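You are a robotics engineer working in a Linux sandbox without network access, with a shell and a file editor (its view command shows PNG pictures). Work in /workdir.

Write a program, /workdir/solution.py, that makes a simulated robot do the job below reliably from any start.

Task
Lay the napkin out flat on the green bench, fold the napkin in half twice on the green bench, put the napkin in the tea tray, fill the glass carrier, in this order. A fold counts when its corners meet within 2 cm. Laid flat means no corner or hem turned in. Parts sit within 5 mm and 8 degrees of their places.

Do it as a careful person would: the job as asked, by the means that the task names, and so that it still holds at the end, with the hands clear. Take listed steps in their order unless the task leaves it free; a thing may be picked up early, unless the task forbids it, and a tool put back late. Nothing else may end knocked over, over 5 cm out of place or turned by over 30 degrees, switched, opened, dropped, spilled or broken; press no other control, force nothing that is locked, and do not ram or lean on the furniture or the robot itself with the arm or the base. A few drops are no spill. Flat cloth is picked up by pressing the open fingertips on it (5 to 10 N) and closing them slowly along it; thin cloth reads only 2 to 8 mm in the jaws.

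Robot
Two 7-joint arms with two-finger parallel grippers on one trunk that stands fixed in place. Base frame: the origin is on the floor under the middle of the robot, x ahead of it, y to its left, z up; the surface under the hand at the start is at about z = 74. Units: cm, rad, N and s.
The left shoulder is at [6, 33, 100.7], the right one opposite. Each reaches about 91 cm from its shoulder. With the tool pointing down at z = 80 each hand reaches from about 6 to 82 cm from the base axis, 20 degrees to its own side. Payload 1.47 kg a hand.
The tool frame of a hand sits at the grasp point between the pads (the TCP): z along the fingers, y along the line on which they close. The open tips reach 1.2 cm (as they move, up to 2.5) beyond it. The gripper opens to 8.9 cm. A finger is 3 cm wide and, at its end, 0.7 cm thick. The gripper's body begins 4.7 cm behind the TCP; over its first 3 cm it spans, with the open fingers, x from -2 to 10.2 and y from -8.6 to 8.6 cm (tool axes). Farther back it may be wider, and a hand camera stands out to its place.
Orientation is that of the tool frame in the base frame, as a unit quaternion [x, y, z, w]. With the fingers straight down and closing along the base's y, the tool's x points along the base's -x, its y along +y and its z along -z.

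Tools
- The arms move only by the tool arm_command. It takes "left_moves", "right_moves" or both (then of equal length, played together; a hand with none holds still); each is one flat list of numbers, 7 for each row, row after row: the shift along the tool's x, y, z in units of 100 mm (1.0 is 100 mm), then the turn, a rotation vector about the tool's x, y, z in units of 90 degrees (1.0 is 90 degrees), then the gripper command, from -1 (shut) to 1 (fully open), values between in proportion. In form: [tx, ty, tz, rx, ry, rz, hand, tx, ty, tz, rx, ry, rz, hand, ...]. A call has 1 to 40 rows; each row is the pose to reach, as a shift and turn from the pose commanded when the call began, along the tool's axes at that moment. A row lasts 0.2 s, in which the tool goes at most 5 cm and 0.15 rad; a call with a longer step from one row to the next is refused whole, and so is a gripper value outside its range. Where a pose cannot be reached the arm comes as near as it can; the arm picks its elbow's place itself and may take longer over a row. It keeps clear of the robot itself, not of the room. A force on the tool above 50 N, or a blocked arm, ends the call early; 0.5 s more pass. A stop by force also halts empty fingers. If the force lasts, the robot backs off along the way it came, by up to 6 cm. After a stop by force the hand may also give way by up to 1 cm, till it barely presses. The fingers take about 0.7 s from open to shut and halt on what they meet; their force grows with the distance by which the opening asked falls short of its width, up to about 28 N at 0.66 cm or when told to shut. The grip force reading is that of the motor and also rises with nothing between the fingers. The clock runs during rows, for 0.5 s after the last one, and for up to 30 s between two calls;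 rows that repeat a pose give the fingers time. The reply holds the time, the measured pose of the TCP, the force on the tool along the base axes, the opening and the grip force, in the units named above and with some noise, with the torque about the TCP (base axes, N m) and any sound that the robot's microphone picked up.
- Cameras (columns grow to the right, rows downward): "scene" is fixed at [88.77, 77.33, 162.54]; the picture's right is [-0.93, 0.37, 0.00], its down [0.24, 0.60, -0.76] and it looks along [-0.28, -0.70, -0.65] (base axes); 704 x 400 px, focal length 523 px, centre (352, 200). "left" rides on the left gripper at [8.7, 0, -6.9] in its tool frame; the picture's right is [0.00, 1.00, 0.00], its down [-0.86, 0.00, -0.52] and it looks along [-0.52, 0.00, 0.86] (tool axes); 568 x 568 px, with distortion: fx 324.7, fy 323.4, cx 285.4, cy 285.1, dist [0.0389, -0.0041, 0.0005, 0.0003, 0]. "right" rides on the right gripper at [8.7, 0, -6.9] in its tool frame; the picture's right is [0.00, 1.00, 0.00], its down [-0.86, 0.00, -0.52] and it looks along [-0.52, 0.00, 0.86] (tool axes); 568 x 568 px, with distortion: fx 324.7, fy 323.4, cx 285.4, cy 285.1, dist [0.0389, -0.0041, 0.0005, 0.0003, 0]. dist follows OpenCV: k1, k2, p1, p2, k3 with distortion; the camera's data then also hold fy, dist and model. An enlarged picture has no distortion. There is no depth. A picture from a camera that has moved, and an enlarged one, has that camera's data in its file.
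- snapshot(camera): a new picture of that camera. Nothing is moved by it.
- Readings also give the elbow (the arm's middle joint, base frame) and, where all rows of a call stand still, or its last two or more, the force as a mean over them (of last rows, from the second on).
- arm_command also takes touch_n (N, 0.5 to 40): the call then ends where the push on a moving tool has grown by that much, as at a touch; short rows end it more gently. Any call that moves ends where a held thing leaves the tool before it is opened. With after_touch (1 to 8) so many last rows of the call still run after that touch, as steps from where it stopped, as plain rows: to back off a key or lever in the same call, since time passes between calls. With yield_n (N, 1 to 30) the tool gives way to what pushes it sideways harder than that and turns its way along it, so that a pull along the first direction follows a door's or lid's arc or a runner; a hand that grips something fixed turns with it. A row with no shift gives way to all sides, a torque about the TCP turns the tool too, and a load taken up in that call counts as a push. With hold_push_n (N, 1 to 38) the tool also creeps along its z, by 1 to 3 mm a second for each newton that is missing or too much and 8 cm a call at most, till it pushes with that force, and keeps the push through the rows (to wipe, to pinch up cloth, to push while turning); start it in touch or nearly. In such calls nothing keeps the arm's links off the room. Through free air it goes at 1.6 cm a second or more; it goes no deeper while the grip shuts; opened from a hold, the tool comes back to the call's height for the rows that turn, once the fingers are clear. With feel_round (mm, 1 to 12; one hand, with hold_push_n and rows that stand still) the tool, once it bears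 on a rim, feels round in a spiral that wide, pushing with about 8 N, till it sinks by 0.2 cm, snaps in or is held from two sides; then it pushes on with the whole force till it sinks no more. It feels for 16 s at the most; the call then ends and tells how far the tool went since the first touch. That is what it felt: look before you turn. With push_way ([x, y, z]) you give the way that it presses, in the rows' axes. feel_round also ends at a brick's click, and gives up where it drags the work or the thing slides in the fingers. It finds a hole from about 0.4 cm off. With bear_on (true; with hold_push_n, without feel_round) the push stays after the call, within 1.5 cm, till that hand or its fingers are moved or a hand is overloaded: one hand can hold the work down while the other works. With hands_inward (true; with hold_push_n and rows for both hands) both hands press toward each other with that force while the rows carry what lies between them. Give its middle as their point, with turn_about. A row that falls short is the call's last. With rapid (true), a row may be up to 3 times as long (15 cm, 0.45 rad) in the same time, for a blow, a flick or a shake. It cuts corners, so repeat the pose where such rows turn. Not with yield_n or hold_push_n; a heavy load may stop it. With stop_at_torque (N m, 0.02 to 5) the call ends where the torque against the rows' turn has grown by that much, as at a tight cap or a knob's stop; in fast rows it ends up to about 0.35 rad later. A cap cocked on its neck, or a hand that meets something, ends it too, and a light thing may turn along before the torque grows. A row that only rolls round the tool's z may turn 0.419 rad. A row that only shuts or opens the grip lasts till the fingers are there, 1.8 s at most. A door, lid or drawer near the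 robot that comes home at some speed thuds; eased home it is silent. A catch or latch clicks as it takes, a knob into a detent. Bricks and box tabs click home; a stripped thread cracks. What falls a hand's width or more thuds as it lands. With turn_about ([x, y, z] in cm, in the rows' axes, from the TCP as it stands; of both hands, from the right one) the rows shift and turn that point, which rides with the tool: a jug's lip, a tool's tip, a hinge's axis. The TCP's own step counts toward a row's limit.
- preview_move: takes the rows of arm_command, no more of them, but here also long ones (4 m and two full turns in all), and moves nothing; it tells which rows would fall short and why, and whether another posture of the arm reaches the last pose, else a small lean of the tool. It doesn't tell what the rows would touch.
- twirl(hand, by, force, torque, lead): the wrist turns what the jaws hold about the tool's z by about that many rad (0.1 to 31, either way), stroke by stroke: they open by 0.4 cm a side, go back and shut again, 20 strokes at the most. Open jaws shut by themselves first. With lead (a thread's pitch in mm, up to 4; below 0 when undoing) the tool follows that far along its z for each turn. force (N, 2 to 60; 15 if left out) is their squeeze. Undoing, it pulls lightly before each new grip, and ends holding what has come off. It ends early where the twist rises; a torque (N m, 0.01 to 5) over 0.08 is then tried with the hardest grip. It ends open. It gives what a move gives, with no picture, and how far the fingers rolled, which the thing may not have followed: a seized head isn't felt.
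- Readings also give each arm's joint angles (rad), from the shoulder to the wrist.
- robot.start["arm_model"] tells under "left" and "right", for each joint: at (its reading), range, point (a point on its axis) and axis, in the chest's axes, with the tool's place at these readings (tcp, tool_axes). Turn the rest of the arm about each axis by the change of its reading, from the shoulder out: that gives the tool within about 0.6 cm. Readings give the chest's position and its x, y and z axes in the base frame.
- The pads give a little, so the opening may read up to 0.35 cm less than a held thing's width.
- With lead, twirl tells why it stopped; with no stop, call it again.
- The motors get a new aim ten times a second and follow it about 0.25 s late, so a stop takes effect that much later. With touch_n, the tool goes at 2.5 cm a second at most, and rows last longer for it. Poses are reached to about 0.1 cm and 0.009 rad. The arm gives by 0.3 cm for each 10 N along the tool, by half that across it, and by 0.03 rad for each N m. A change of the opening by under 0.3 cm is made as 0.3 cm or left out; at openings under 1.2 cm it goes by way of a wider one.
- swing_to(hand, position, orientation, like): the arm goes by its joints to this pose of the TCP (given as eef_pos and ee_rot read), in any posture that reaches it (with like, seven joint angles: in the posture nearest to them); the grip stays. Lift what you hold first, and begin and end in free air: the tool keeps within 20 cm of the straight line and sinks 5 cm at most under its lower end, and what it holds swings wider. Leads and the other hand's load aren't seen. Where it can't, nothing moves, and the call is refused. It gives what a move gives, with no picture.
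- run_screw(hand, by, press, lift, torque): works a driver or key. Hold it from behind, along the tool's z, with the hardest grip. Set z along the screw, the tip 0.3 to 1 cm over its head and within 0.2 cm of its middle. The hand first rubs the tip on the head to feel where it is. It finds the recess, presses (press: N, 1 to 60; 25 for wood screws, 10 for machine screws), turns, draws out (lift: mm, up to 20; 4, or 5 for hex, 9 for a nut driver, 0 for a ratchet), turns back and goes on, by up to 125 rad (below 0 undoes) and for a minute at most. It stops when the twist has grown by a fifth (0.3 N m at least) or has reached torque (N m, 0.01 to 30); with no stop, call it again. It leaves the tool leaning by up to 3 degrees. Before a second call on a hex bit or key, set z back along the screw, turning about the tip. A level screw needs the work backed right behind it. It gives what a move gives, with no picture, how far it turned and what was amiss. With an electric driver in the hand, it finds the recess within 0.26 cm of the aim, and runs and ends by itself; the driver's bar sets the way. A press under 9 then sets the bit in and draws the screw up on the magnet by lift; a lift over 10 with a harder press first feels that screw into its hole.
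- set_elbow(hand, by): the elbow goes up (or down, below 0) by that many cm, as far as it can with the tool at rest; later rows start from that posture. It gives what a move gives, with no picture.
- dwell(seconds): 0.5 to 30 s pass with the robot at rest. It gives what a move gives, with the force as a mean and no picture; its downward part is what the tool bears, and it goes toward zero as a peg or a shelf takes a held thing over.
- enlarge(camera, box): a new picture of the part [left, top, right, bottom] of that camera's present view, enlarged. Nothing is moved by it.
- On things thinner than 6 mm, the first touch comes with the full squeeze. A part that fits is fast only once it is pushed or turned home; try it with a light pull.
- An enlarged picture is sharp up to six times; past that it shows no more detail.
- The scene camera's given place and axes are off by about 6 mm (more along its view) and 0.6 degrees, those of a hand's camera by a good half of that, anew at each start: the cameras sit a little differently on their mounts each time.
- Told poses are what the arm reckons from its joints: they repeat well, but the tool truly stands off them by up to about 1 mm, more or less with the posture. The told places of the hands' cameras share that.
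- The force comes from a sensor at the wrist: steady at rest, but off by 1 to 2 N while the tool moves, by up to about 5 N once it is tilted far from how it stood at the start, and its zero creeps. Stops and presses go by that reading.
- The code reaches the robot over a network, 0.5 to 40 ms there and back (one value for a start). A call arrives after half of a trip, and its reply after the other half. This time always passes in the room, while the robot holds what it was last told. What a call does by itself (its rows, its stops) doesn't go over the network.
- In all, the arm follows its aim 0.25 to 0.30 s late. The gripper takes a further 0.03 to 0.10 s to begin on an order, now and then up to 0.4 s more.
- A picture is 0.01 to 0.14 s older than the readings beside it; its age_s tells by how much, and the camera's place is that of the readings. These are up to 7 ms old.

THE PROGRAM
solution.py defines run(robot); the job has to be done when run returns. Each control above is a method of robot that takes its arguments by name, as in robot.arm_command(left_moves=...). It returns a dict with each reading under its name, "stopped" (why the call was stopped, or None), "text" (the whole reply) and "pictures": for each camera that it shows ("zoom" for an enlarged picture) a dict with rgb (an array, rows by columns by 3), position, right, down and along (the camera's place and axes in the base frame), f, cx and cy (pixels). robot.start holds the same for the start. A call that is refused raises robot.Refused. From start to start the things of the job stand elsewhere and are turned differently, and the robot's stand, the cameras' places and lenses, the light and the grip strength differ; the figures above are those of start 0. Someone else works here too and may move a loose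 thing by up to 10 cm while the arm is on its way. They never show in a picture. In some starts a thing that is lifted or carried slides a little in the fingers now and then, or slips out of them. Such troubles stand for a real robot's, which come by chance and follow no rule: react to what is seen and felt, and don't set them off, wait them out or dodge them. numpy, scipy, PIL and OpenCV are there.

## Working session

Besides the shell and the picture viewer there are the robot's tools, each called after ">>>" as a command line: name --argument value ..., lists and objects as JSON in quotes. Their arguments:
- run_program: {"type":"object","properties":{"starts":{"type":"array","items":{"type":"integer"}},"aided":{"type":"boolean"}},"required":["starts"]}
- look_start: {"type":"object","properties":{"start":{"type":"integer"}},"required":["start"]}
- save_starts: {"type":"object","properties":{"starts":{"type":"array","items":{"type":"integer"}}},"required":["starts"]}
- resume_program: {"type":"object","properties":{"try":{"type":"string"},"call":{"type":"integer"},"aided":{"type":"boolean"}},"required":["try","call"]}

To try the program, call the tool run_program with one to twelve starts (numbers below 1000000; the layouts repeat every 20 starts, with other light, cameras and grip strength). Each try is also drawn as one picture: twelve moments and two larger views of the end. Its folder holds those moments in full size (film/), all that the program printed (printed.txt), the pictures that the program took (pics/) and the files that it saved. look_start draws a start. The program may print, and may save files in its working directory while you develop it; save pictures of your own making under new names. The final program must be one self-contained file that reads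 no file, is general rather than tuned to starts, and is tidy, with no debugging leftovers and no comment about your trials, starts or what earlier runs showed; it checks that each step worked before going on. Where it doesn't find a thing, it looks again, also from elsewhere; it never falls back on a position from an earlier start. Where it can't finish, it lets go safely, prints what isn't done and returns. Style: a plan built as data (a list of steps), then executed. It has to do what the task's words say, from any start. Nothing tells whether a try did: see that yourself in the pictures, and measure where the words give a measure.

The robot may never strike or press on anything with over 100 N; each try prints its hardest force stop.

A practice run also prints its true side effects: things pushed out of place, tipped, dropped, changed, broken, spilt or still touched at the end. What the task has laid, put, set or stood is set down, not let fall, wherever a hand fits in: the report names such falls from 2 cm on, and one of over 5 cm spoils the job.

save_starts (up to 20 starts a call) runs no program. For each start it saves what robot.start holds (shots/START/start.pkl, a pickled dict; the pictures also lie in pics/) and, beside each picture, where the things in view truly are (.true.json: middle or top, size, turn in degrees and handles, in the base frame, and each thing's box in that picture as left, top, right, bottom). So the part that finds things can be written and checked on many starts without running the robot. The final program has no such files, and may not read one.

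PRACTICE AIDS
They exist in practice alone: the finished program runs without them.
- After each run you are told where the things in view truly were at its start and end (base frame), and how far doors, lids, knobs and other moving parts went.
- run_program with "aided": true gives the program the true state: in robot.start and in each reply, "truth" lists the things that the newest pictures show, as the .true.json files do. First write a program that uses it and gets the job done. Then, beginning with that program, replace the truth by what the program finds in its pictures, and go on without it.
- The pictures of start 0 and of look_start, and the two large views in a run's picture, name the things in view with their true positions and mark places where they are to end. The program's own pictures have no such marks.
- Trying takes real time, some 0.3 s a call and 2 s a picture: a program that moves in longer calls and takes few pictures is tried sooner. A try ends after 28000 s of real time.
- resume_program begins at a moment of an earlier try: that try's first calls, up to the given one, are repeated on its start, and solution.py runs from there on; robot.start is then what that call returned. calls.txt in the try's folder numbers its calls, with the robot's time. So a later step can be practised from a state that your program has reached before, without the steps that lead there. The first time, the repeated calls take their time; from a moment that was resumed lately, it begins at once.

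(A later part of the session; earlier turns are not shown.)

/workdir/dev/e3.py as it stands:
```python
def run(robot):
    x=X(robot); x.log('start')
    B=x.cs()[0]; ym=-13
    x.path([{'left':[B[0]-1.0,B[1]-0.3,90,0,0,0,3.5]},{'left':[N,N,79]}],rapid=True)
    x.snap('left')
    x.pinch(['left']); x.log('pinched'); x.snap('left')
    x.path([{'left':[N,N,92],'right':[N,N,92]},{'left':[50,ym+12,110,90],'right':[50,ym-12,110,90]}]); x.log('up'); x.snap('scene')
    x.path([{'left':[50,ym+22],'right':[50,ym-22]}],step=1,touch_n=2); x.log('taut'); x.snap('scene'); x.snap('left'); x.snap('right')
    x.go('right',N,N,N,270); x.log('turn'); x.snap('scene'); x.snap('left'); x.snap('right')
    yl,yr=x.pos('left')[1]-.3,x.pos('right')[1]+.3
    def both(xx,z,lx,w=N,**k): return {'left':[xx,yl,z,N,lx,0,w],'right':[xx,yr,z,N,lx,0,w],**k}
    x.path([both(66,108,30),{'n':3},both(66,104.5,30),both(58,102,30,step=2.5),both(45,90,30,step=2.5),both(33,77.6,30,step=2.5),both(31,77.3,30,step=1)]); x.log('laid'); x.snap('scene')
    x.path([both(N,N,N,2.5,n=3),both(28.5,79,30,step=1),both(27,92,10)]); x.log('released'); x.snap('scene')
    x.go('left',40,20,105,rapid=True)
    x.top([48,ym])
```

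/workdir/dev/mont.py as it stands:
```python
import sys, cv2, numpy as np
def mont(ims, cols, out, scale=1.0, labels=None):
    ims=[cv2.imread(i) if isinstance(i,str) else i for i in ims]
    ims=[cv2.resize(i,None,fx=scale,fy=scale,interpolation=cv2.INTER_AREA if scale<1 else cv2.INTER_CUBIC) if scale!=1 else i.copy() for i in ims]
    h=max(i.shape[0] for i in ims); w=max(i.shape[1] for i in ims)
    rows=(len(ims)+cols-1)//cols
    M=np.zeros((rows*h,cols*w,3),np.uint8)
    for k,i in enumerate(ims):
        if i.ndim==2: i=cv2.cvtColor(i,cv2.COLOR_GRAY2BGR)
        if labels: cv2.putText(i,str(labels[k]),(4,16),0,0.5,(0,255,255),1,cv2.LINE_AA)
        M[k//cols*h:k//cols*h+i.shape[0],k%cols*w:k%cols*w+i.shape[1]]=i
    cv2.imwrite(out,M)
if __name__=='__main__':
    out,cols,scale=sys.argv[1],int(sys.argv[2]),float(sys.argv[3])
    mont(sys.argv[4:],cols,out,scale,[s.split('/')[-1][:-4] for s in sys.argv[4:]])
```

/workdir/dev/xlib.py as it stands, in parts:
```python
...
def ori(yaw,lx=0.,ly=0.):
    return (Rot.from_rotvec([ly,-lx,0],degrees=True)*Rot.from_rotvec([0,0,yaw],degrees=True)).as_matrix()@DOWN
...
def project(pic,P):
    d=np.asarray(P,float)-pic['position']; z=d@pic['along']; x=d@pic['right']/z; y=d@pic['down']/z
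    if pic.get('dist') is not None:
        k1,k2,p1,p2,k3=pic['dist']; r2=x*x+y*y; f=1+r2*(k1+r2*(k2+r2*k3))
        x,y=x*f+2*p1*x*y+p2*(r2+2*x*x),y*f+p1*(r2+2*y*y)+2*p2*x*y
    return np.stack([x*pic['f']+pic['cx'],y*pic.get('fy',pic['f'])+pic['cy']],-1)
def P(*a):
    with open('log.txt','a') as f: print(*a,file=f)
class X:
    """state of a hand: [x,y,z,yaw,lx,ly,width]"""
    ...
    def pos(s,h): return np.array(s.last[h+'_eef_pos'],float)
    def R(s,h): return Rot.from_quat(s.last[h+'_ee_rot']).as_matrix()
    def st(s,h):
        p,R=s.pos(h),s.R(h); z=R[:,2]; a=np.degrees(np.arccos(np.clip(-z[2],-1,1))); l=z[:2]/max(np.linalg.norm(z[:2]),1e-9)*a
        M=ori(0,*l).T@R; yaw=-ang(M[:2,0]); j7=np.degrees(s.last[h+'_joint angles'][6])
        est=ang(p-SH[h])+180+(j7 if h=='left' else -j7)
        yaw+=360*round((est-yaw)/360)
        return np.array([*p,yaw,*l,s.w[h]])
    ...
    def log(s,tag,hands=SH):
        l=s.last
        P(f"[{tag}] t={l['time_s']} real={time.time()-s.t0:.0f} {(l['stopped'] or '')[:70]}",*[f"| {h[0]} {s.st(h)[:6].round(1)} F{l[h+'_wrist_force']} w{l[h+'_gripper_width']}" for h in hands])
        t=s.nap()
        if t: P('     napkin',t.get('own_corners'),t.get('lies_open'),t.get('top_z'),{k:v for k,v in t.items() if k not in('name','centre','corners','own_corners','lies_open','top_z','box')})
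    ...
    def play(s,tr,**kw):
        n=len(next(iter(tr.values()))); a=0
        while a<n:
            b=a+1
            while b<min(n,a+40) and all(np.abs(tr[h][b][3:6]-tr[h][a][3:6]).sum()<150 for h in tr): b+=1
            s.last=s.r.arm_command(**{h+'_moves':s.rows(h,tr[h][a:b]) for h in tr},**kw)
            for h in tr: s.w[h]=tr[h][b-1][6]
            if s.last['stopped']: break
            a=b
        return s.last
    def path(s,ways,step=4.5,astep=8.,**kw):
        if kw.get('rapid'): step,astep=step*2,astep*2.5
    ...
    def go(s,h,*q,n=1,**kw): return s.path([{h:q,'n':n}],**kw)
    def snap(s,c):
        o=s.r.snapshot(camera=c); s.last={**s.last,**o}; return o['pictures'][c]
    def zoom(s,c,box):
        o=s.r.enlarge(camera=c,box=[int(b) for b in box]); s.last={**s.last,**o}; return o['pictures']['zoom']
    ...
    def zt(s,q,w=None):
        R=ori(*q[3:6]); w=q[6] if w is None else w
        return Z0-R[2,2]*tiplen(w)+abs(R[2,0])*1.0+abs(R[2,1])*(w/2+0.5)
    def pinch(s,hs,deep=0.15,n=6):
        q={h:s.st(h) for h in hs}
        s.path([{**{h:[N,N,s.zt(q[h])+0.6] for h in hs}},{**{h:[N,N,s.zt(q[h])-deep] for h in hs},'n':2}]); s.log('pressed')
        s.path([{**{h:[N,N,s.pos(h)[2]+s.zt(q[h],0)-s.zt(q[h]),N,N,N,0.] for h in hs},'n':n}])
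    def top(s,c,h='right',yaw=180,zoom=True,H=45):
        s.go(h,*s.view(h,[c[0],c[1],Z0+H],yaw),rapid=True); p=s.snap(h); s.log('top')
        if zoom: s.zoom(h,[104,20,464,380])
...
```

```bash
cd /workdir; cat > dev/last.sh <<'E'
#!/bin/bash
# usage: last.sh [cols] [scale]
d=$(ls -td /workdir/runs/*/ | head -1); echo $d; cat $d/log.txt | cut -c1-260
python3 /workdir/dev/mont.py /workdir/viz/a.png ${1:-4} ${2:-0.7} $(ls $d/pics/*.png | grep -v /000_ | tail -${3:-16})
E
chmod +x dev/last.sh; dev/last.sh
```

```text
/workdir/runs/005_start13/
[start] t=22.6 real=0  | l [ 51.2 -10.8 104.1 260.3   0.4   9.3] F[0.1, -0.5, -0.2] w8.87 | r [ 28.9 -13.2  77.8  90.2  -0.2  -0.2] F[0.2, 0.4, 0.1] w0.17
     napkin [[49.0, -3.4, 74.1], [28.2, -13.6, 74.2], [50.6, -13.8, 74.2], [64.3, -7.4, 74.8]] 0.33 77.8 {}
[pressed] t=28.6 real=17  | l [48.  -3.9 76.6 -0.2  0.3 -0.3] F[-0.4, -0.2, 6.1] w3.57 | r [ 28.9 -13.1  77.8  90.2  -0.2  -0.2] F[0.2, 0.1, -0.1] w0.17
     napkin [[49.3, -3.8, 74.1], [28.2, -13.6, 74.2], [50.5, -14.0, 74.2], [64.3, -7.3, 74.7]] 0.32 77.2 {}
[pinched] t=31.8 real=26  | l [48.1 -4.  76.8 -0.  -0.1 -0.5] F[0.6, -1.3, 7.3] w0.12 | r [ 28.9 -13.1  77.8  90.2  -0.2  -0.2] F[0.1, 0.3, -0.2] w0.17
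     napkin [[48.9, -4.6, 74.1], [28.2, -13.6, 74.2], [50.1, -13.5, 74.2], [64.2, -7.5, 74.7]] 0.32 77.3 {}
[up] t=35.7 real=40  | l [ 49.8  -1.  109.5  90.2   0.1   0.1] F[0.1, -0.2, -0.2] w0.12 | r [ 50.  -25.  110.   90.2  -0.2  -0.2] F[-0.2, 0.5, 0.2] w0.17
     napkin [[49.1, -0.4, 106.9], [49.0, -25.5, 106.8], [49.0, -30.1, 78.2], [46.3, -4.2, 74.7]] 0.17 108.7 {}
[taut] t=38.2 real=47 stopped in row 5 (left hand): the force on the tool changed by as much | l [ 49.9   2.6 109.5  90.1   0.   -0. ] F[0.0, -0.8, -0.1] w0.12 | r [ 50.  -28.6 109.9  90.1  -0.2  -0.2] F[0.0, 1.5, -0.2] w0.17
     napkin [[48.9, 3.2, 106.7], [49.0, -29.0, 106.7], [50.0, -31.9, 78.1], [47.7, -1.4, 74.6]] 0.08 108.6 {}
[turn] t=44.0 real=66  | l [ 49.3   1.1 109.7  89.    0.1  -1.5] F[-0.7, -23.8, 0.4] w0.17 | r [ 50.  -28.2 110.  270.2  -0.    0.5] F[1.2, 24.0, -0.7] w0.2
     napkin [[49.0, 0.8, 106.4], [50.7, -27.6, 106.6], [47.2, -30.7, 77.5], [47.0, -7.0, 76.5]] 0.1 108.8 {}
[laid] t=45.1 real=73 stopped in row 1 (left hand): the held thing left the tool; the comman | l [ 49.9   2.6 109.5  90.2  -0.    0.2] F[0.2, 0.4, -0.1] w0.0 | r [ 50.  -29.6 109.9 269.4  -0.1  -0.6] F[0.1, 0.5, -0.4] w0.17
     napkin [[45.4, -29.7, 81.4], [50.8, -29.1, 106.7], [47.7, -41.2, 78.6], [46.7, -26.6, 76.0]] 0.12 108.6 {}
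```

View /workdir/viz/a.png

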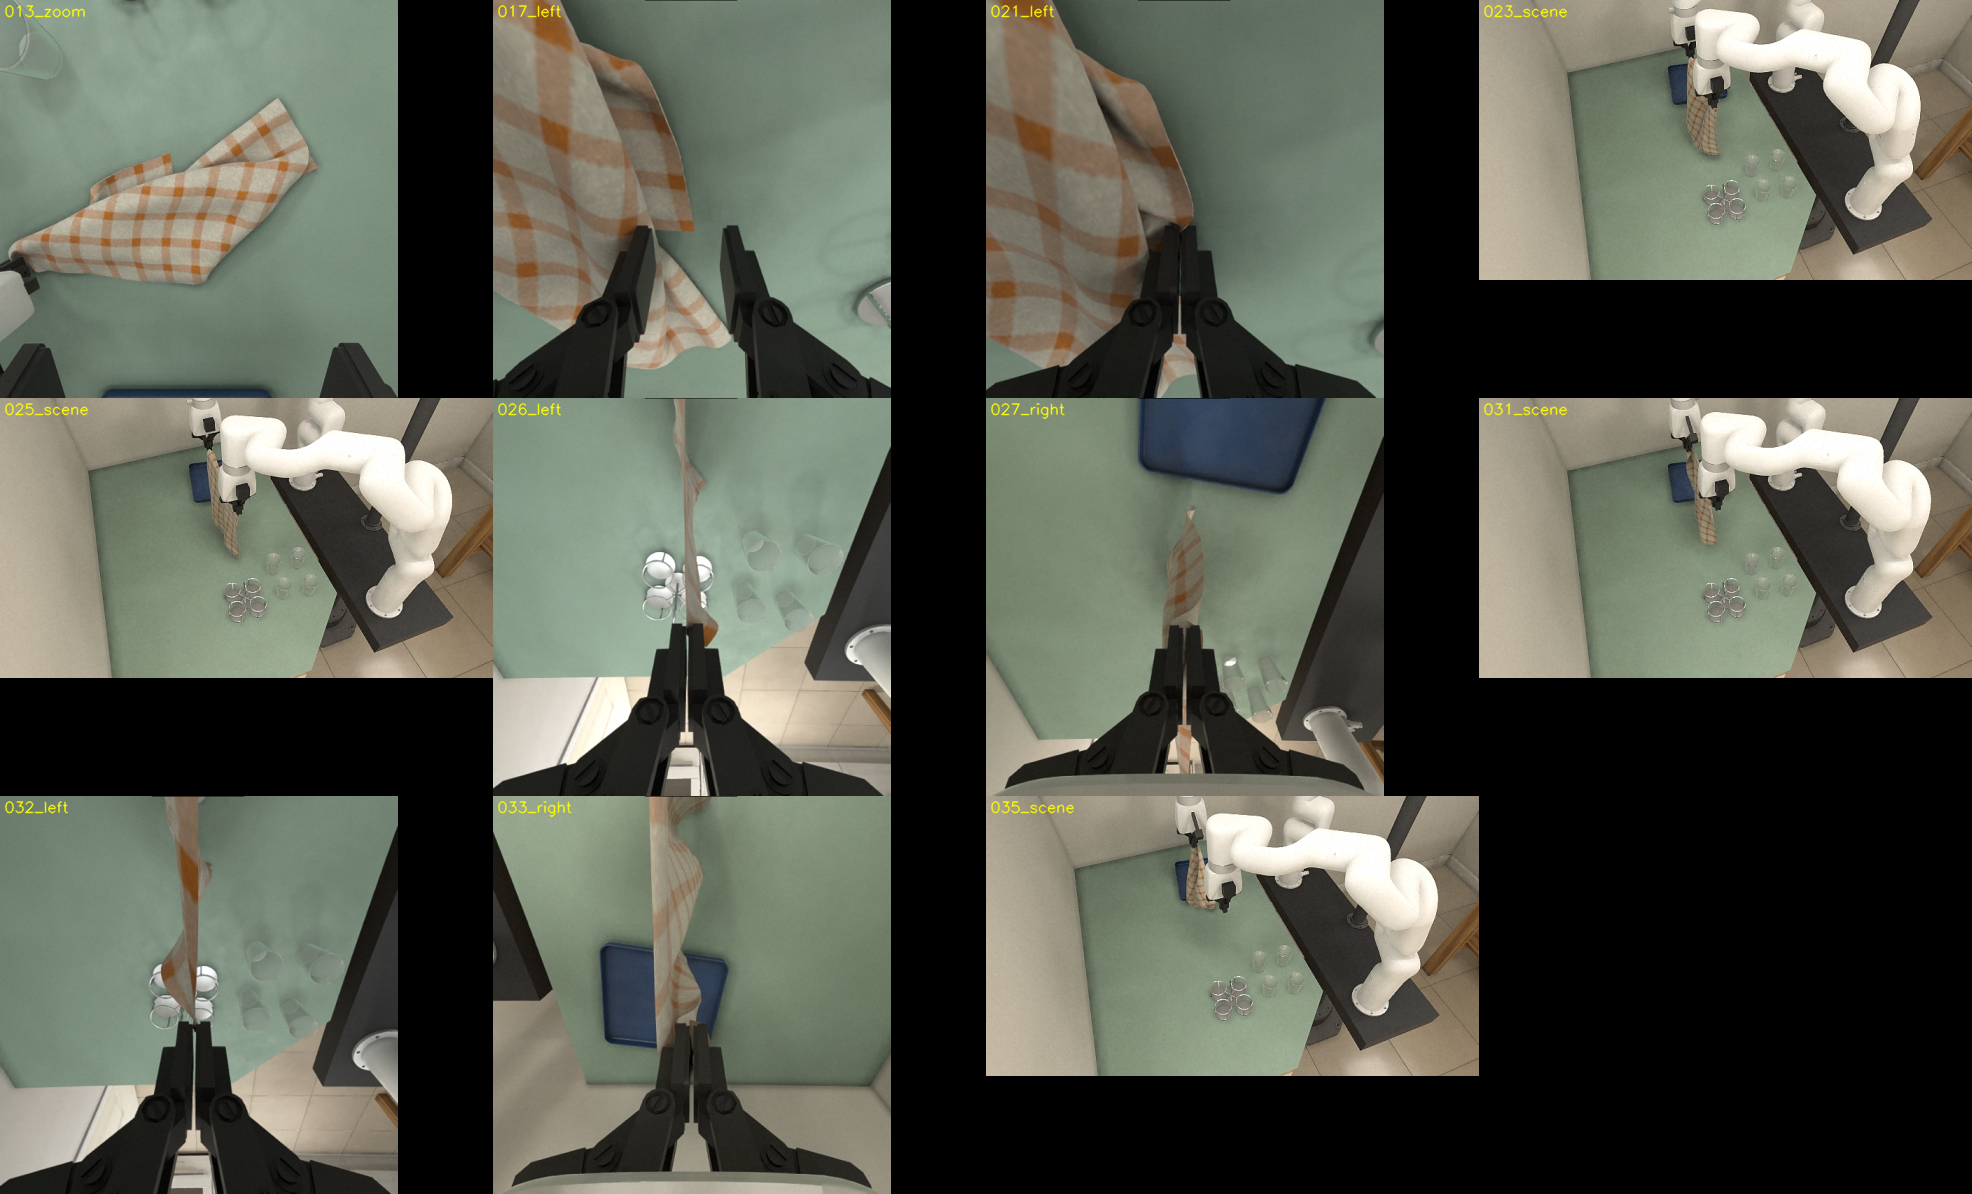

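```bash
cd /workdir; python3 - <<'E'
s=open('dev/xlib.py').read()
s=s.replace('''            b=a+1
''','''            b=a+1
            lim=2.9 if kw.get('rapid') else 1
            k=max(max(np.linalg.norm(tr[h][a][:3]-s.pos(h))/4.9,Rot.from_matrix(s.R(h).T@ori(*tr[h][a][3:6])).magnitude()/0.148) for h in tr)/lim
            if k>1:
                k=math.ceil(k*1.2); P('   behind',k)
                for h in tr: c=s.st(h); tr[h][a:a]=[c+(tr[h][a]-c)*j/k for j in range(1,k)]
                n+=k-1
''')
s=s.replace("            for h in tr: s.w[h]=tr[h][b-1][6]\n","            for h in tr: s.w[h]=tr[h][b-1][6]\n            for l in s.last['text'].split('\\n'):\n                if 'short' in l or 'sound' in l or 'longer' in l or 'reach' in l: P('   >>',l[:250])\n")
open('dev/xlib.py','w').write(s)
s=open('dev/e3.py').read()
s=s.replace("    x.go('right',N,N,N,270); x.log('turn'); x.snap('scene'); x.snap('left'); x.snap('right')\n","")
s=s.replace("; x.snap('scene'); x.snap('left'); x.snap('right')","").replace("    x.snap('left')\n","").replace("x.log('pinched'); x.snap('left')","x.log('pinched')").replace("x.log('up'); x.snap('scene')","x.log('up')")
s=s.replace("x.log('laid'); x.snap('scene')","x.log('laid'); x.snap('scene'); x.snap('left'); x.snap('right')")
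open('dev/e3.py','w').write(s)
E
cat dev/xlib.py dev/e3.py > solution.py
```

```text
(no output)
```

>>> resume_program --try "runs/004_start13" --call 10 --aided true

```text
start 13: the program ran to its end; ended at 65 s after 16 calls; force stops 1, the hardest at 53 N; side effects: chai glass c is still touched; picture: runs/006_start13/film.png
truly, at the start (base frame, cm): napkin middle [42.0, -15.0, 76.1], its own corners [[43.4, -13.5, 74.1], [32.5, -20.2, 74.6], [36.4, -12.5, 75.2], [43.2, -17.6, 78.9]], 17% lying open; green bench top [59.8, -14.8, 74.0], turned -90.0 degrees; tea tray top [43.1, -46.6, 74.4], turned -99.0 degrees; glass carrier middle [52.6, 16.4, 80.7], turned -96.0 degrees; chai glass middle [28.5, 8.1, 78.0], turned -87.0 degrees; chai glass middle [29.8, 20.0, 78.0], turned -80.0 degrees; chai glass middle [38.3, 7.4, 78.0], turned -81.0 degrees; chai glass middle [38.8, 18.1, 78.0], turned -85.0 degrees; tea tray middle [43.1, -46.6, 75.1], turned -99.0 degrees
truly, at the end (base frame, cm): napkin middle [50.4, -30.7, 75.3], its own corners [[54.2, -47.2, 74.1], [33.1, -35.2, 74.6], [62.1, -32.2, 75.0], [56.7, -21.4, 74.3]], 42% lying open; green bench top [59.8, -14.8, 74.0], turned -90.0 degrees; tea tray top [40.2, -44.9, 74.4], turned -94.0 degrees; glass carrier middle [52.6, 16.4, 80.7], turned -96.0 degrees; chai glass middle [25.1, 7.8, 78.0], turned -84.0 degrees; chai glass middle [29.8, 20.0, 78.0], turned -80.0 degrees; chai glass middle [41.5, 20.2, 102.5], turned -57.0 degrees; chai glass middle [38.8, 18.1, 78.0], turned -85.0 degrees
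```

```bash
cd /workdir; dev/last.sh 3 0.8 6 | tail -n +8
```

```text
[up] t=37.4 real=63 stopped in row 3 (left hand): the held thing left the tool; the comman | l [48.1 -3.8 87.1  0.  -0.1  0.1] F[0.1, -0.3, 0.0] w0.0 | r [ 28.9 -13.   87.7  90.2  -0.2  -0.2] F[-0.3, 0.3, -0.2] w0.17
     napkin [[47.0, -3.1, 74.2], [27.9, -13.5, 84.4], [47.4, -13.7, 74.2], [61.6, -8.3, 74.7]] 0.31 86.4 {}
[taut] t=50.1 real=109  | l [50.   9.  87.1  0.  -0.1  0.1] F[0.1, -0.2, 0.3] w0.0 | r [ 50.  -35.   87.6  90.2  -0.2  -0.2] F[-0.1, 0.3, -0.3] w0.17
     napkin [[40.2, -11.2, 75.1], [49.1, -35.4, 84.5], [50.6, -18.0, 74.2], [59.5, -5.4, 74.8]] 0.34 86.4 {}
[laid] t=57.9 real=142 stopped in row 31 (left hand): the force on the tool passed its limit  | l [34.2  8.3 79.5  0.4 31.3 -0.6] F[-0.8, 0.8, 5.5] w0.0 | r [ 33.2 -35.   78.   90.3  30.7   0.2] F[-0.4, 0.4, -0.7] w0.17
     napkin [[55.3, -47.6, 75.0], [34.4, -35.5, 74.5], [62.6, -32.2, 75.3], [56.8, -21.7, 74.4]] 0.41 77.5 {}
   >> right hand out of reach, approached as far as the arm can: row 7 (row 7: the arm would meet the robot's body; short by 0.8 cm and 0.0 rad)
[released] t=60.0 real=155  | l [31.   8.5 79.7  0.7 31.8 -0.1] F[5.4, -0.6, 15.1] w0.61 | r [ 31.  -34.8  78.6  89.9  30.3  -0.4] F[0.6, 0.2, -0.1] w2.52
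     napkin [[54.3, -47.2, 74.1], [33.4, -35.2, 74.5], [62.3, -32.2, 75.1], [56.8, -21.6, 74.3]] 0.42 77.7 {}
[top] t=65.3 real=176  | l [ 40.3  20.1 104.1   0.5  30.4   0.1] F[0.1, 0.3, -1.0] w0.72 | r [ 41.1 -13.1 110.1 180.2  14.9   0. ] F[0.6, 0.0, -1.1] w8.87
     napkin [[54.2, -47.2, 74.1], [33.1, -35.2, 74.6], [62.1, -32.2, 75.0], [56.7, -21.4, 74.3]] 0.42 77.7 {}
```

View /workdir/viz/a.png

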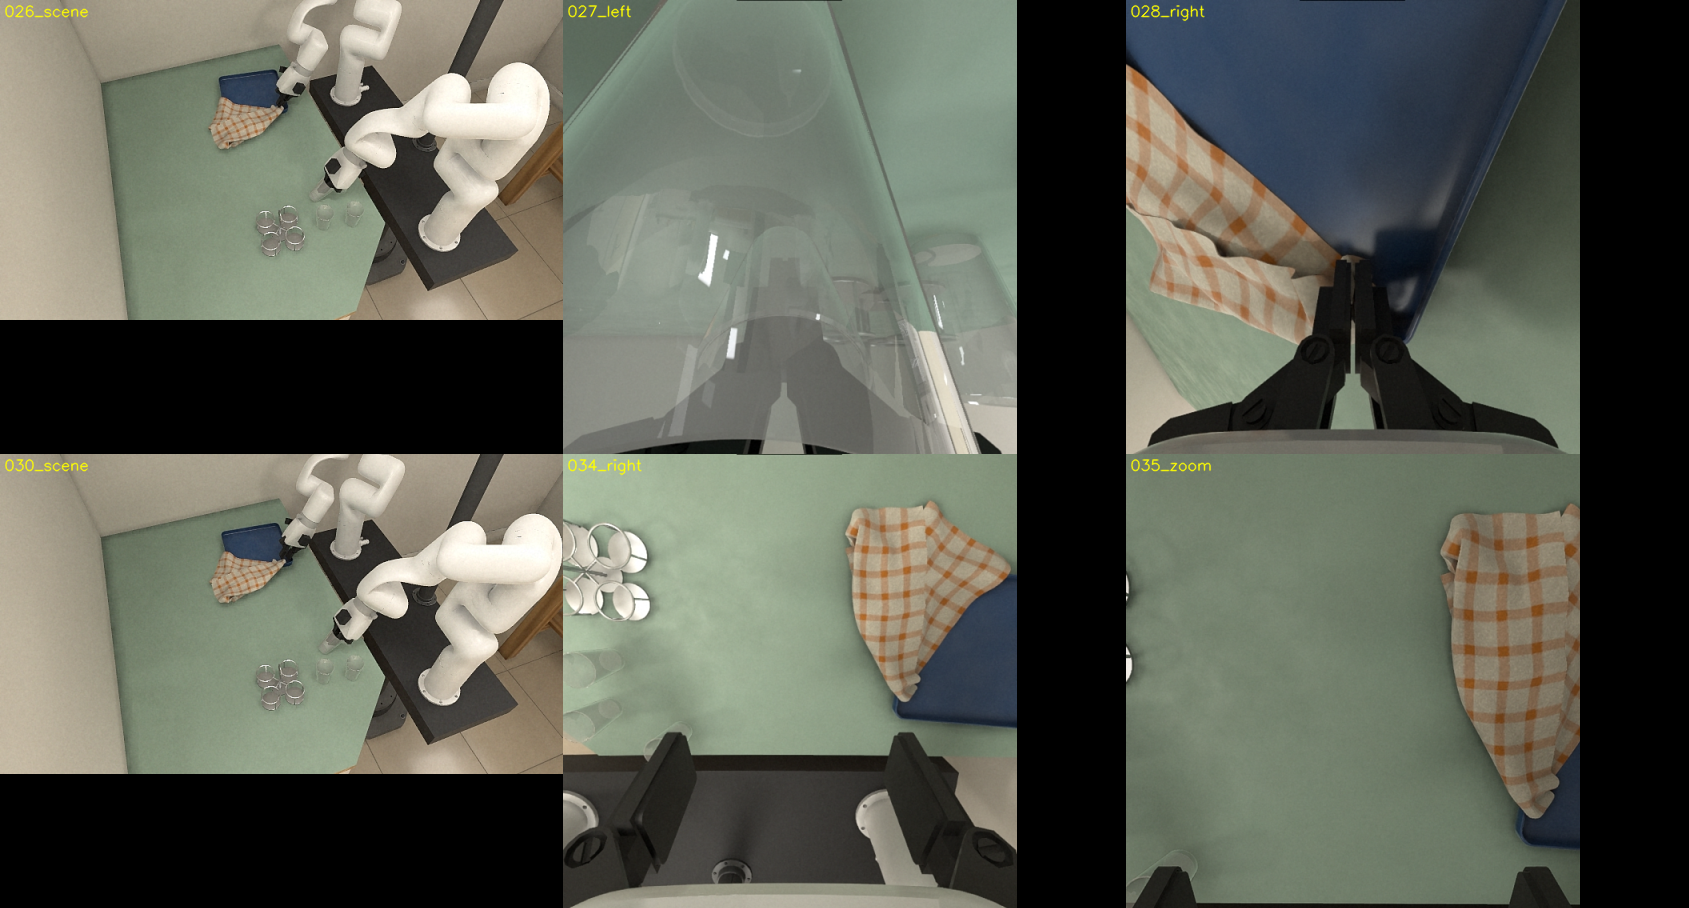

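```bash
cd /workdir; head -6 runs/006_start13/log.txt | cut -c1-200; cat runs/005_start13/calls.txt | tr '\n' ';'
cat > dev/e4.py <<'E'
def run(robot):
    x=X(robot); x.log('start'); ym=-13
    yl,yr=x.pos('left')[1]-.4,x.pos('right')[1]+.4
    def both(xx,z,lx,w=N,**k): return {'left':[xx,yl,z,N,lx,0,w],'right':[xx,yr,z,N,lx,0,w],**k}
    x.path([both(70,109,30),{'n':3},both(70,105.5,30),both(62,103,30,step=2.5),both(49,90,30,step=2.5),both(37,77.6,30,step=2.5),both(35,77.0,30,step=1)]); x.log('laid'); x.snap('scene'); x.snap('left'); x.snap('right')
    if x.last['stopped']: return
    x.path([both(N,N,N,2.5,n=3),both(33,79.5,30,step=1),both(34,92,10)]); x.log('released'); x.snap('scene')
    x.go('left',40,20,105,rapid=True)
    x.top([58,ym])
E
cat dev/xlib.py dev/e4.py > solution.py
```

```text
[start] t=22.6 real=0  | l [ 51.3 -10.8 104.1 260.3   0.4   9.3] F[0.1, -0.5, -0.2] w8.87 | r [ 28.9 -13.2  77.8  90.2  -0.2  -0.2] F[0.2, 0.4, 0.1] w0.17
     napkin [[49.0, -3.4, 74.1], [28.2, -13.6, 74.2], [50.6, -13.8, 74.2], [64.3, -7.4, 74.8]] 0.33 77.8 {}
[pressed] t=28.8 real=27  | l [48.1 -3.9 76.6 -0.2 -0.  -0.3] F[-0.4, 0.1, 5.0] w3.51 | r [ 28.9 -13.1  77.8  90.2  -0.2  -0.2] F[0.3, 0.4, -0.4] w0.17
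     napkin [[49.3, -3.8, 74.1], [28.2, -13.6, 74.2], [50.5, -14.0, 74.2], [64.3, -7.3, 74.7]] 0.32 77.2 {}
[pinched] t=36.2 real=55  | l [48.1 -3.8 76.7  0.   0.  -0.5] F[0.3, -0.5, 4.9] w0.61 | r [ 28.9 -13.1  77.8  90.2  -0.2  -0.2] F[0.0, 0.1, -0.4] w0.17
     napkin [[49.1, -3.3, 74.0], [28.2, -13.6, 74.2], [50.4, -13.7, 74.2], [64.2, -7.4, 74.7]] 0.32 77.2 {}
1 2.2 s arm_command;2 4.8 s arm_command;3 6.2 s arm_command;4 10.6 s arm_command;5 19.1 s arm_command;6 19.2 s snapshot;7 21.3 s arm_command;8 22.5 s arm_command;9 22.5 s snapshot;10 22.6 s enlarge;11 25.2 s arm_command;12 27.4 s arm_command;13 27.4 s snapshot;14 28.6 s arm_command;15 31.8 s arm_command;16 31.8 s snapshot;17 35.7 s arm_command;18 35.7 s snapshot;19 38.2 s arm_command;20 38.2 s snapshot;21 38.2 s snapshot;22 38.3 s snapshot;23 42.9 s arm_command;24 44.0 s arm_command;25 44.1 s snapshot;26 44.1 s snapshot;27 44.2 s snapshot;28 45.1 s arm_command;29 45.1 s snapshot;30 52.5 s arm_command;
```

>>> resume_program --try "runs/005_start13" --call 19 --aided true

```text
start 13: the program ran to its end; ended at 52 s after 10 calls; force stops 0; side effects: none; picture: runs/007_start13/film.png
truly, at the start (base frame, cm): napkin middle [42.0, -15.0, 76.1], its own corners [[43.4, -13.5, 74.1], [32.5, -20.2, 74.6], [36.4, -12.5, 75.2], [43.2, -17.6, 78.9]], 17% lying open; green bench top [59.8, -14.8, 74.0], turned -90.0 degrees; tea tray top [43.1, -46.6, 74.4], turned -99.0 degrees; glass carrier middle [52.6, 16.4, 80.7], turned -96.0 degrees; chai glass middle [28.5, 8.1, 78.0], turned -87.0 degrees; chai glass middle [29.8, 20.0, 78.0], turned -80.0 degrees; chai glass middle [38.3, 7.4, 78.0], turned -81.0 degrees; chai glass middle [38.8, 18.1, 78.0], turned -85.0 degrees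; tea tray middle [43.1, -46.6, 75.1], turned -99.0 degrees
truly, at the end (base frame, cm): napkin middle [51.7, -15.1, 74.1], its own corners [[35.6, 2.9, 74.1], [35.7, -29.3, 74.1], [66.1, -32.4, 74.5], [69.1, 0.8, 74.1]], 96% lying open; green bench top [59.8, -14.8, 74.0], turned -90.0 degrees; tea tray top [43.1, -46.6, 74.4], turned -99.0 degrees; glass carrier middle [52.6, 16.4, 80.7], turned -96.0 degrees; chai glass middle [28.5, 8.1, 78.0], turned -87.0 degrees; chai glass middle [29.8, 20.0, 78.0], turned -80.0 degrees; chai glass middle [38.3, 7.4, 78.0], turned -81.0 degrees; chai glass middle [38.8, 18.1, 78.0], turned -85.0 degrees
```

```bash
cd /workdir; dev/last.sh 3 0.9 6
```

```text
/workdir/runs/007_start13/
[start] t=38.2 real=0 stopped in row 5 (left hand): the force on the tool changed by as much | l [ 49.9   2.7 109.5  90.1   0.   -0. ] F[0.0, -0.8, -0.1] w0.12 | r [ 50.  -28.6 110.   90.2  -0.2  -0.2] F[0.0, 1.5, -0.2] w0.17
     napkin [[48.9, 3.2, 106.7], [49.0, -29.0, 106.7], [50.0, -31.9, 78.1], [47.7, -1.4, 74.6]] 0.08 108.6 {}
[laid] t=46.0 real=36  | l [35.   2.2 77.  89.9 29.7 -0.3] F[-0.1, 0.3, -0.4] w0.12 | r [ 35.  -28.1  77.   89.8  30.   -0. ] F[0.1, 0.4, -0.5] w0.17
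     napkin [[35.5, 2.3, 74.1], [36.1, -28.7, 74.1], [66.2, -32.4, 74.5], [69.1, 0.8, 74.1]] 0.95 76.2 {}
[released] t=49.0 real=47  | l [33.9  2.2 92.  90.  10.6  0.2] F[0.0, 0.3, -0.3] w2.49 | r [ 34.  -28.2  92.   90.2  10.    0.1] F[0.2, 0.3, -0.3] w2.52
     napkin [[35.6, 2.9, 74.1], [35.7, -29.3, 74.1], [66.1, -32.4, 74.5], [69.1, 0.8, 74.1]] 0.96 75.6 {}
[top] t=51.8 real=52  | l [ 40.1  20.  105.   89.9  10.1   0.3] F[0.3, 0.4, -0.2] w2.49 | r [ 51.4 -13.1 110.1 179.7  15.1  -0.5] F[-0.4, 0.2, -0.2] w8.87
     napkin [[35.6, 2.9, 74.1], [35.7, -29.3, 74.1], [66.1, -32.4, 74.5], [69.1, 0.8, 74.1]] 0.96 75.6 {}
```

View /workdir/viz/a.png

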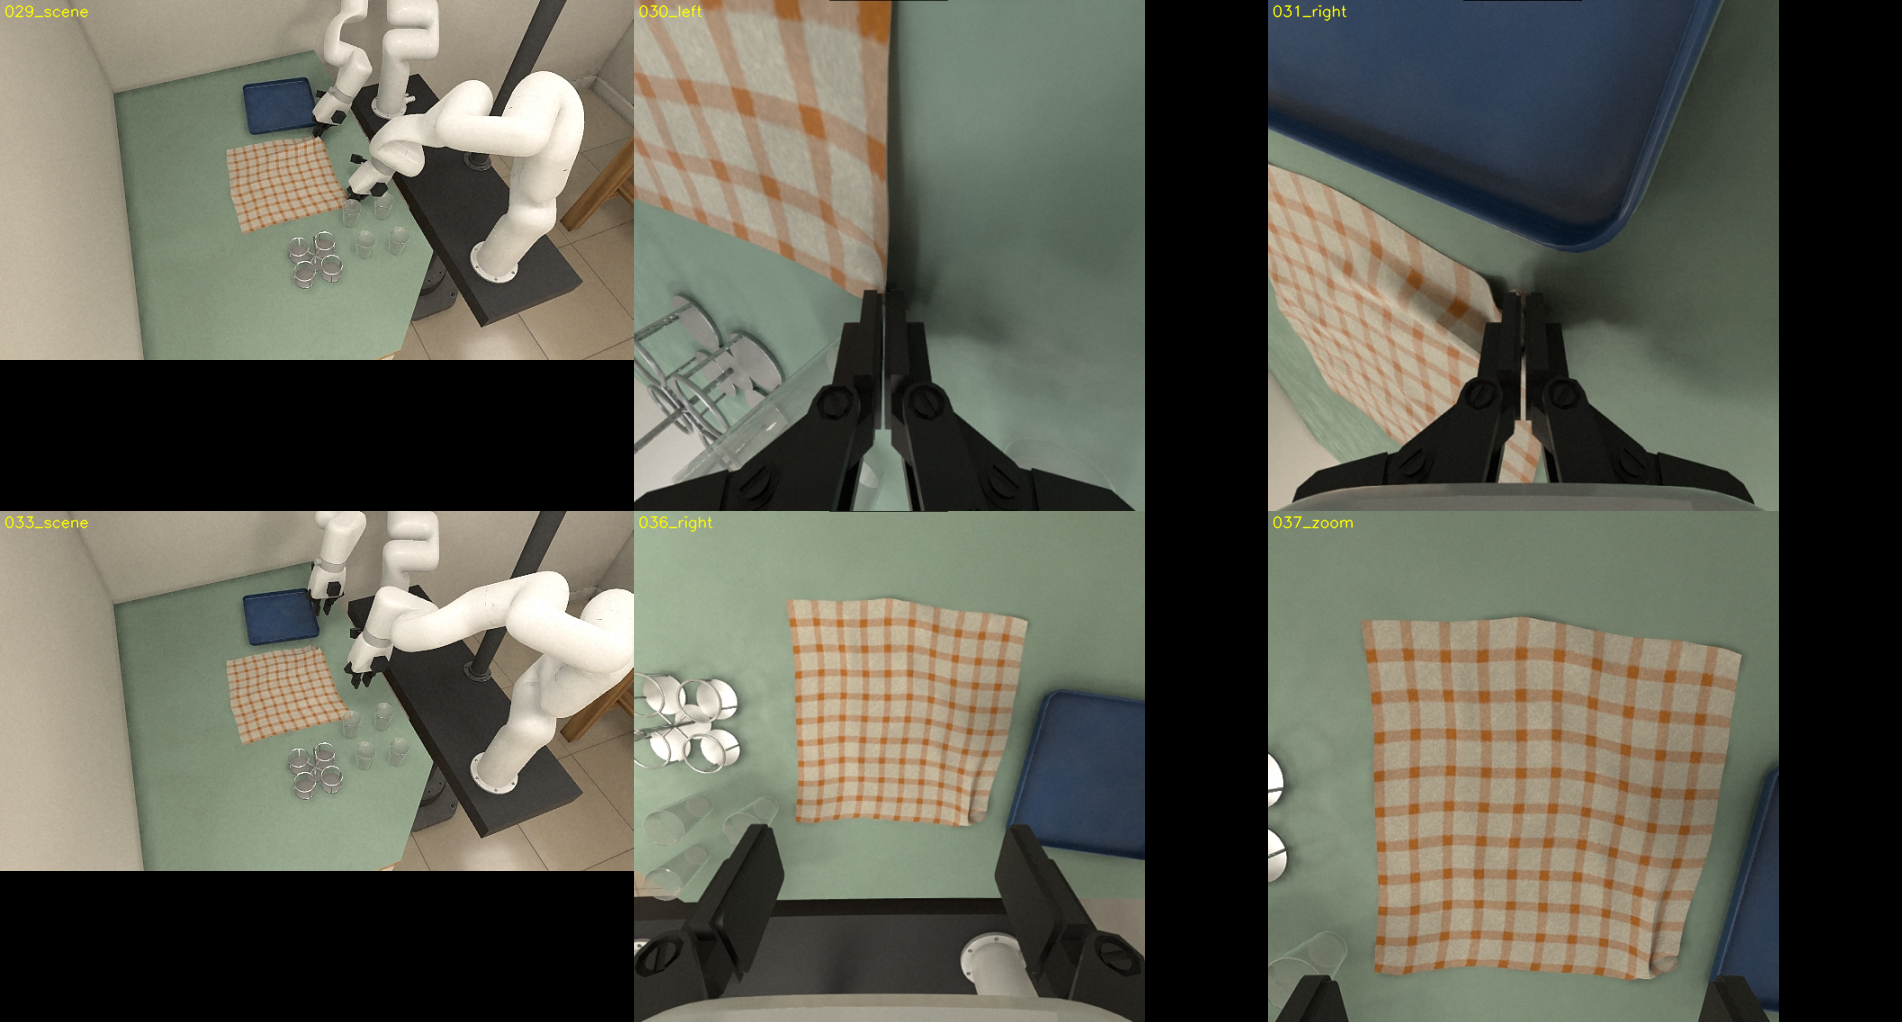

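```bash
cd /workdir; cat > dev/room.py <<'E'
import json,numpy as np
def U(a): return np.array([np.cos(np.radians(a)),np.sin(np.radians(a))])
def lay(i):
    T=[]
    for c in('scene','right','left'): T+=json.load(open(f'/workdir/shots/{i}/pics/000_{c}.true.json'))['things']
    d={'g':[]}
    for t in T:
        if t['name']=='tea tray' and 'centre' in t: d['tray']=(t['centre'][:2],t['yaw'])
        if t['name']=='glass carrier': d['car']=(t['centre'][:2],t['yaw'])
        if t['name']=='napkin': d['n']=t['centre'][:2]
        if t['name']=='chai glass' and t['centre'][:2] not in d['g']: d['g'].append(t['centre'][:2])
    return d
def discs(d):
    D=[(*g,2.4) for g in d['g']]
    for k in range(4): D.append((*(d['car'][0]+5.1*U(d['car'][1]+45+90*k)),3.0))
    c,y=d['tray']
    for k in range(4):
        for t in np.linspace(-11,11,12): D.append((*(c+11*U(y+90*k)+t*U(y+90*k+90)),1.5))
    return np.array(D)
if __name__=='__main__':
  for i in range(20):
    d=lay(i); D=discs(d); n=d['n']; out=[]
    for dx in (-2,3,8,13,18):
        best=(-9,)
        for a in range(-20,21,2):
            for y in np.arange(-8,10,.25):
                q=D[:,:2]-[n[0]+dx,n[1]+y]; q=np.abs(np.c_[q@U(a),q@U(a+90)])-17
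                s=(np.linalg.norm(np.maximum(q,0),axis=1)+np.minimum(q.max(1),0)-D[:,2]).min()
                if s>best[0]: best=(round(s,1),a,y)
        out.append('%4.1f a%3d y%4.1f'%best)
    print(i,n,' | '.join(out))
E
python3 dev/room.py
```

```text
0 [52.0, -20.0]  0.8 a  2 y 1.2 |  0.8 a  4 y 1.8 |  1.3 a-20 y-1.2 |  3.5 a-14 y 0.5 |  4.2 a-20 y-2.0
1 [52.0, -15.0]  2.1 a  8 y 1.5 |  2.1 a  6 y 1.8 |  2.8 a  4 y 2.5 |  2.8 a  4 y 3.0 |  2.8 a  4 y 3.2
2 [47.0, -15.0]  1.1 a  8 y 1.8 |  1.0 a 10 y 2.5 |  1.0 a 10 y 3.5 |  1.7 a-16 y 1.2 |  2.2 a -2 y 3.0
3 [42.0, -20.0]  3.3 a  4 y-0.8 |  3.3 a  0 y 0.0 |  3.3 a  4 y 0.0 |  3.3 a  0 y 0.0 |  3.3 a  0 y 0.0
4 [47.0, -25.0]  2.6 a  4 y 1.2 |  3.1 a-10 y 1.0 |  4.0 a -6 y 0.5 |  4.1 a -6 y 0.2 |  4.1 a -6 y-0.5Traceback (most recent call last):
  File "/workdir/dev/room.py", line 22, in <module>
    d=lay(i); D=discs(d); n=d['n']; out=[]
                ~~~~~^^^
  File "/workdir/dev/room.py", line 16, in discs
    c,y=d['tray']
        ~^^^^^^^^
KeyError: 'tray'
```

```bash
cd /workdir; sed -i "s/if t\['name'\]=='tea tray' and 'centre' in t: d\['tray'\]=(t\['centre'\]\[:2\],t\['yaw'\])/if t['name']=='tea tray': d['tray']=(t.get('centre',t.get('top'))[:2],t['yaw'])/" dev/room.py; python3 dev/room.py | tail -15
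```

```text
5 [47.0, -15.0]  4.5 a -2 y-0.2 |  4.5 a  0 y-0.8 |  4.5 a  0 y-0.8 |  4.5 a -2 y-0.8 |  4.5 a  0 y-0.8
6 [52.0, -30.0]  1.4 a  0 y 1.0 |  1.4 a  0 y 1.0 |  1.5 a -4 y 0.8 |  1.4 a  0 y 1.0 |  1.9 a 20 y 2.0
7 [42.0, -30.0]  0.4 a  2 y 3.0 |  0.4 a -8 y 1.5 |  1.1 a-20 y 0.8 |  4.0 a-16 y 1.5 |  4.4 a-16 y 0.5
8 [42.0, -20.0]  0.8 a  0 y 1.0 |  0.8 a  0 y 1.0 |  0.8 a  0 y 1.0 |  0.8 a -6 y 0.8 |  0.8 a -4 y 0.5
9 [42.0, -25.0]  1.0 a -2 y 1.8 |  1.0 a  0 y 1.2 |  1.0 a -4 y 1.5 |  1.0 a -2 y 1.2 |  1.0 a  2 y 1.8
10 [47.0, -15.0]  1.0 a  6 y-0.5 |  1.0 a  6 y 0.0 |  1.1 a  2 y 0.8 |  1.1 a  4 y 1.0 |  1.0 a  0 y 0.8
11 [52.0, -20.0]  0.4 a -2 y 4.0 |  0.4 a -2 y 3.8 |  0.3 a  0 y 3.5 |  0.4 a -2 y 3.5 |  0.5 a -4 y 3.0
12 [52.0, -15.0]  1.2 a  4 y-0.2 |  1.1 a 10 y-0.5 |  1.2 a  4 y 0.5 |  1.2 a  2 y 0.8 |  1.2 a  6 y 1.5
13 [42.0, -15.0]  1.8 a -4 y 1.0 |  1.8 a -6 y 0.2 |  1.8 a -2 y 0.8 |  3.3 a-20 y 1.0 |  5.1 a-10 y 0.8
14 [42.0, -30.0]  1.2 a  4 y 2.5 |  1.1 a  4 y 3.0 |  1.4 a  0 y 3.5 |  1.5 a -6 y 3.2 |  1.5 a -6 y 2.8
15 [47.0, -15.0]  1.7 a  2 y 1.8 |  2.8 a-10 y 0.2 |  3.0 a-10 y-0.5 |  3.9 a-10 y-0.5 |  3.8 a-10 y-1.2
16 [52.0, -15.0]  1.2 a -4 y 2.0 |  1.6 a -8 y 1.8 |  1.6 a -8 y 1.0 |  1.7 a -8 y 0.2 |  1.7 a -6 y 0.0
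17 [47.0, -15.0]  0.4 a  0 y 2.8 |  0.4 a  0 y 2.8 |  0.9 a-18 y-0.2 |  1.0 a-14 y-0.8 |  1.9 a-18 y-2.5
18 [52.0, -15.0]  1.8 a  2 y 0.5 |  1.7 a  2 y 0.8 |  2.9 a -6 y 0.0 |  3.7 a-10 y-1.0 |  3.8 a-10 y-2.0
19 [47.0, -30.0]  3.6 a  4 y-1.8 |  3.5 a  2 y-1.2 |  3.6 a  4 y-1.0 |  3.5 a  4 y-0.8 |  3.5 a  4 y-0.2
```

```bash
cd /workdir; python3 - <<'E'
s=open('dev/xlib.py').read()
s=s.replace('''        s.path([{**{h:[N,N,s.pos(h)[2]+s.zt(q[h],0)-s.zt(q[h]),N,N,N,0.] for h in hs},'n':n}])
''','''        s.path([{**{h:[N,N,s.pos(h)[2]+rise,N,N,N,0.] for h in hs},'n':n}])
''').replace("deep=0.15,n=6","deep=0.15,n=6,rise=0.15")
s=s.replace("    def top(s",'''    def zat(s,c,pic,P,half):
        u,v=project(pic,P); H,W=pic['rgb'].shape[:2]; u=np.clip(u,half,W-half); v=np.clip(v,half,H-half)
        return s.zoom(c,[u-half,v-half,u+half,v+half])
    def top(s''')
open('dev/xlib.py','w').write(s)
E
cat > dev/e5.py <<'E'
def run(robot):
    x=X(robot); x.log('start')
    for y,edge,w,inset,n,deep in ((-30.5,66.3,3.5,0.5,6,0.15),(-21,67.3,3.0,1.5,1,0.15),(-12,69.3,2.0,0.8,1,0.1)):
        P('variant',w,inset,n)
        x.path([{'right':[edge-inset,y,84,90,0,0,w],'left':[66,y+14,92,270,0,-40]},{'left':[N,N,82],'right':[N,N,78]}],rapid=True)
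        pic=x.snap('left'); T=[edge-inset,y,75.5]
        x.pinch(['right'],deep,n); x.log('pinched',['right']); x.zat('left',pic,T,60)
        x.go('right',N,N,80.5); x.log('lift',['right']); x.zat('left',pic,np.add(T,[0,0,2]),60)
        x.path([{'right':[N,N,76.9]},{'right':[N,N,N,N,N,N,2.0]},{'right':[N,N,82]}]); x.log('rel',['right']); x.zat('left',pic,T,60)
E
cat dev/xlib.py dev/e5.py > solution.py; tail -1 runs/007_start13/calls.txt
```

```text
29 51.8 s enlarge
```

>>> resume_program --try "runs/007_start13" --call 29 --aided true

```text
start 13: the program ran to its end; ended at 81 s after 28 calls; force stops 0; side effects: none; picture: runs/008_start13/film.png
truly, at the start (base frame, cm): napkin middle [42.0, -15.0, 76.1], its own corners [[43.4, -13.5, 74.1], [32.5, -20.2, 74.6], [36.4, -12.5, 75.2], [43.2, -17.6, 78.9]], 17% lying open; green bench top [59.8, -14.8, 74.0], turned -90.0 degrees; tea tray top [43.1, -46.6, 74.4], turned -99.0 degrees; glass carrier middle [52.6, 16.4, 80.7], turned -96.0 degrees; chai glass middle [28.5, 8.1, 78.0], turned -87.0 degrees; chai glass middle [29.8, 20.0, 78.0], turned -80.0 degrees; chai glass middle [38.3, 7.4, 78.0], turned -81.0 degrees; chai glass middle [38.8, 18.1, 78.0], turned -85.0 degrees; tea tray middle [43.1, -46.6, 75.1], turned -99.0 degrees
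truly, at the end (base frame, cm): napkin middle [54.5, -16.2, 74.2], its own corners [[37.5, 1.1, 74.1], [38.0, -31.6, 74.1], [70.8, -31.4, 74.2], [71.0, -0.8, 74.1]], 93% lying open; green bench top [59.8, -14.8, 74.0], turned -90.0 degrees; tea tray top [43.1, -46.6, 74.4], turned -99.0 degrees; glass carrier middle [52.6, 16.4, 80.7], turned -96.0 degrees; chai glass middle [28.5, 8.1, 78.0], turned -87.0 degrees; chai glass middle [29.8, 20.0, 78.0], turned -80.0 degrees; chai glass middle [38.3, 7.4, 78.0], turned -81.0 degrees; chai glass middle [38.8, 18.1, 78.0], turned -85.0 degrees; tea tray middle [43.1, -46.6, 75.1], turned -99.0 degrees
```

```bash
cd /workdir; dev/last.sh 4 0.7 12 | grep -v napkin | cut -c1-10,11-200 | sed 's/| l[^|]*//'
```

```text
/workdir/runs/008_start13/
[start] t=51.8 real=0  | r [ 51.4 -13.1 110.1 179.7  15.1  -0.4] F[0.2, -0.3, -0.4] w8.87
variant 3.5 0.5 6
[pressed] t=56.6 real=8  | r [ 65.9 -30.6  76.6  90.2   0.2  -0.3] F[0.2, 0.2, 4.1] w3.51
[pinched] t=64.0 real=28  | r [ 65.9 -30.6  76.6  90.2   0.4  -0.2] F[0.8, 0.6, 2.9] w0.64
[lift] t=65.4 real=33  | r [ 65.8 -30.6  80.3  90.2   0.2  -0.3] F[0.1, 0.1, -0.4] w0.2
[rel] t=67.0 real=38  | r [ 65.8 -30.7  81.9  90.2   0.2  -0.3] F[0.3, -0.3, -0.4] w2.0
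variant 3.0 1.5 1
[pressed] t=69.8 real=44  | r [ 65.9 -20.9  76.6  89.8   0.3  -0. ] F[-0.8, 0.3, 4.5] w3.04
[pinched] t=71.1 real=48  | r [ 65.9 -20.9  76.6  89.9   0.4   0.2] F[0.6, 0.1, 2.6] w0.2
[lift] t=72.0 real=52  | r [ 65.9 -21.   80.3  89.8   0.1   0.1] F[0.0, -0.2, -0.1] w0.2
[rel] t=73.6 real=56  | r [ 65.9 -21.   82.   89.8   0.1   0.2] F[0.0, 0.4, -0.4] w2.0
variant 2.0 0.8 1
[pressed] t=76.2 real=62  | r [ 68.5 -12.   76.6  89.9   0.1  -0.1] F[-0.8, 0.4, 3.9] w2.0
[pinched] t=77.0 real=64  | r [ 68.5 -12.   76.6  89.9   0.2  -0.5] F[0.2, 0.7, 0.6] w0.03
[lift] t=78.6 real=67  | r [ 68.5 -12.1  80.3  89.9  -0.1  -0.1] F[0.2, 0.4, -0.2] w0.03
[rel] t=81.4 real=74  | r [ 68.5 -12.   82.2  89.9  -0.   -0.2] F[0.5, 0.5, -0.3] w2.03
```

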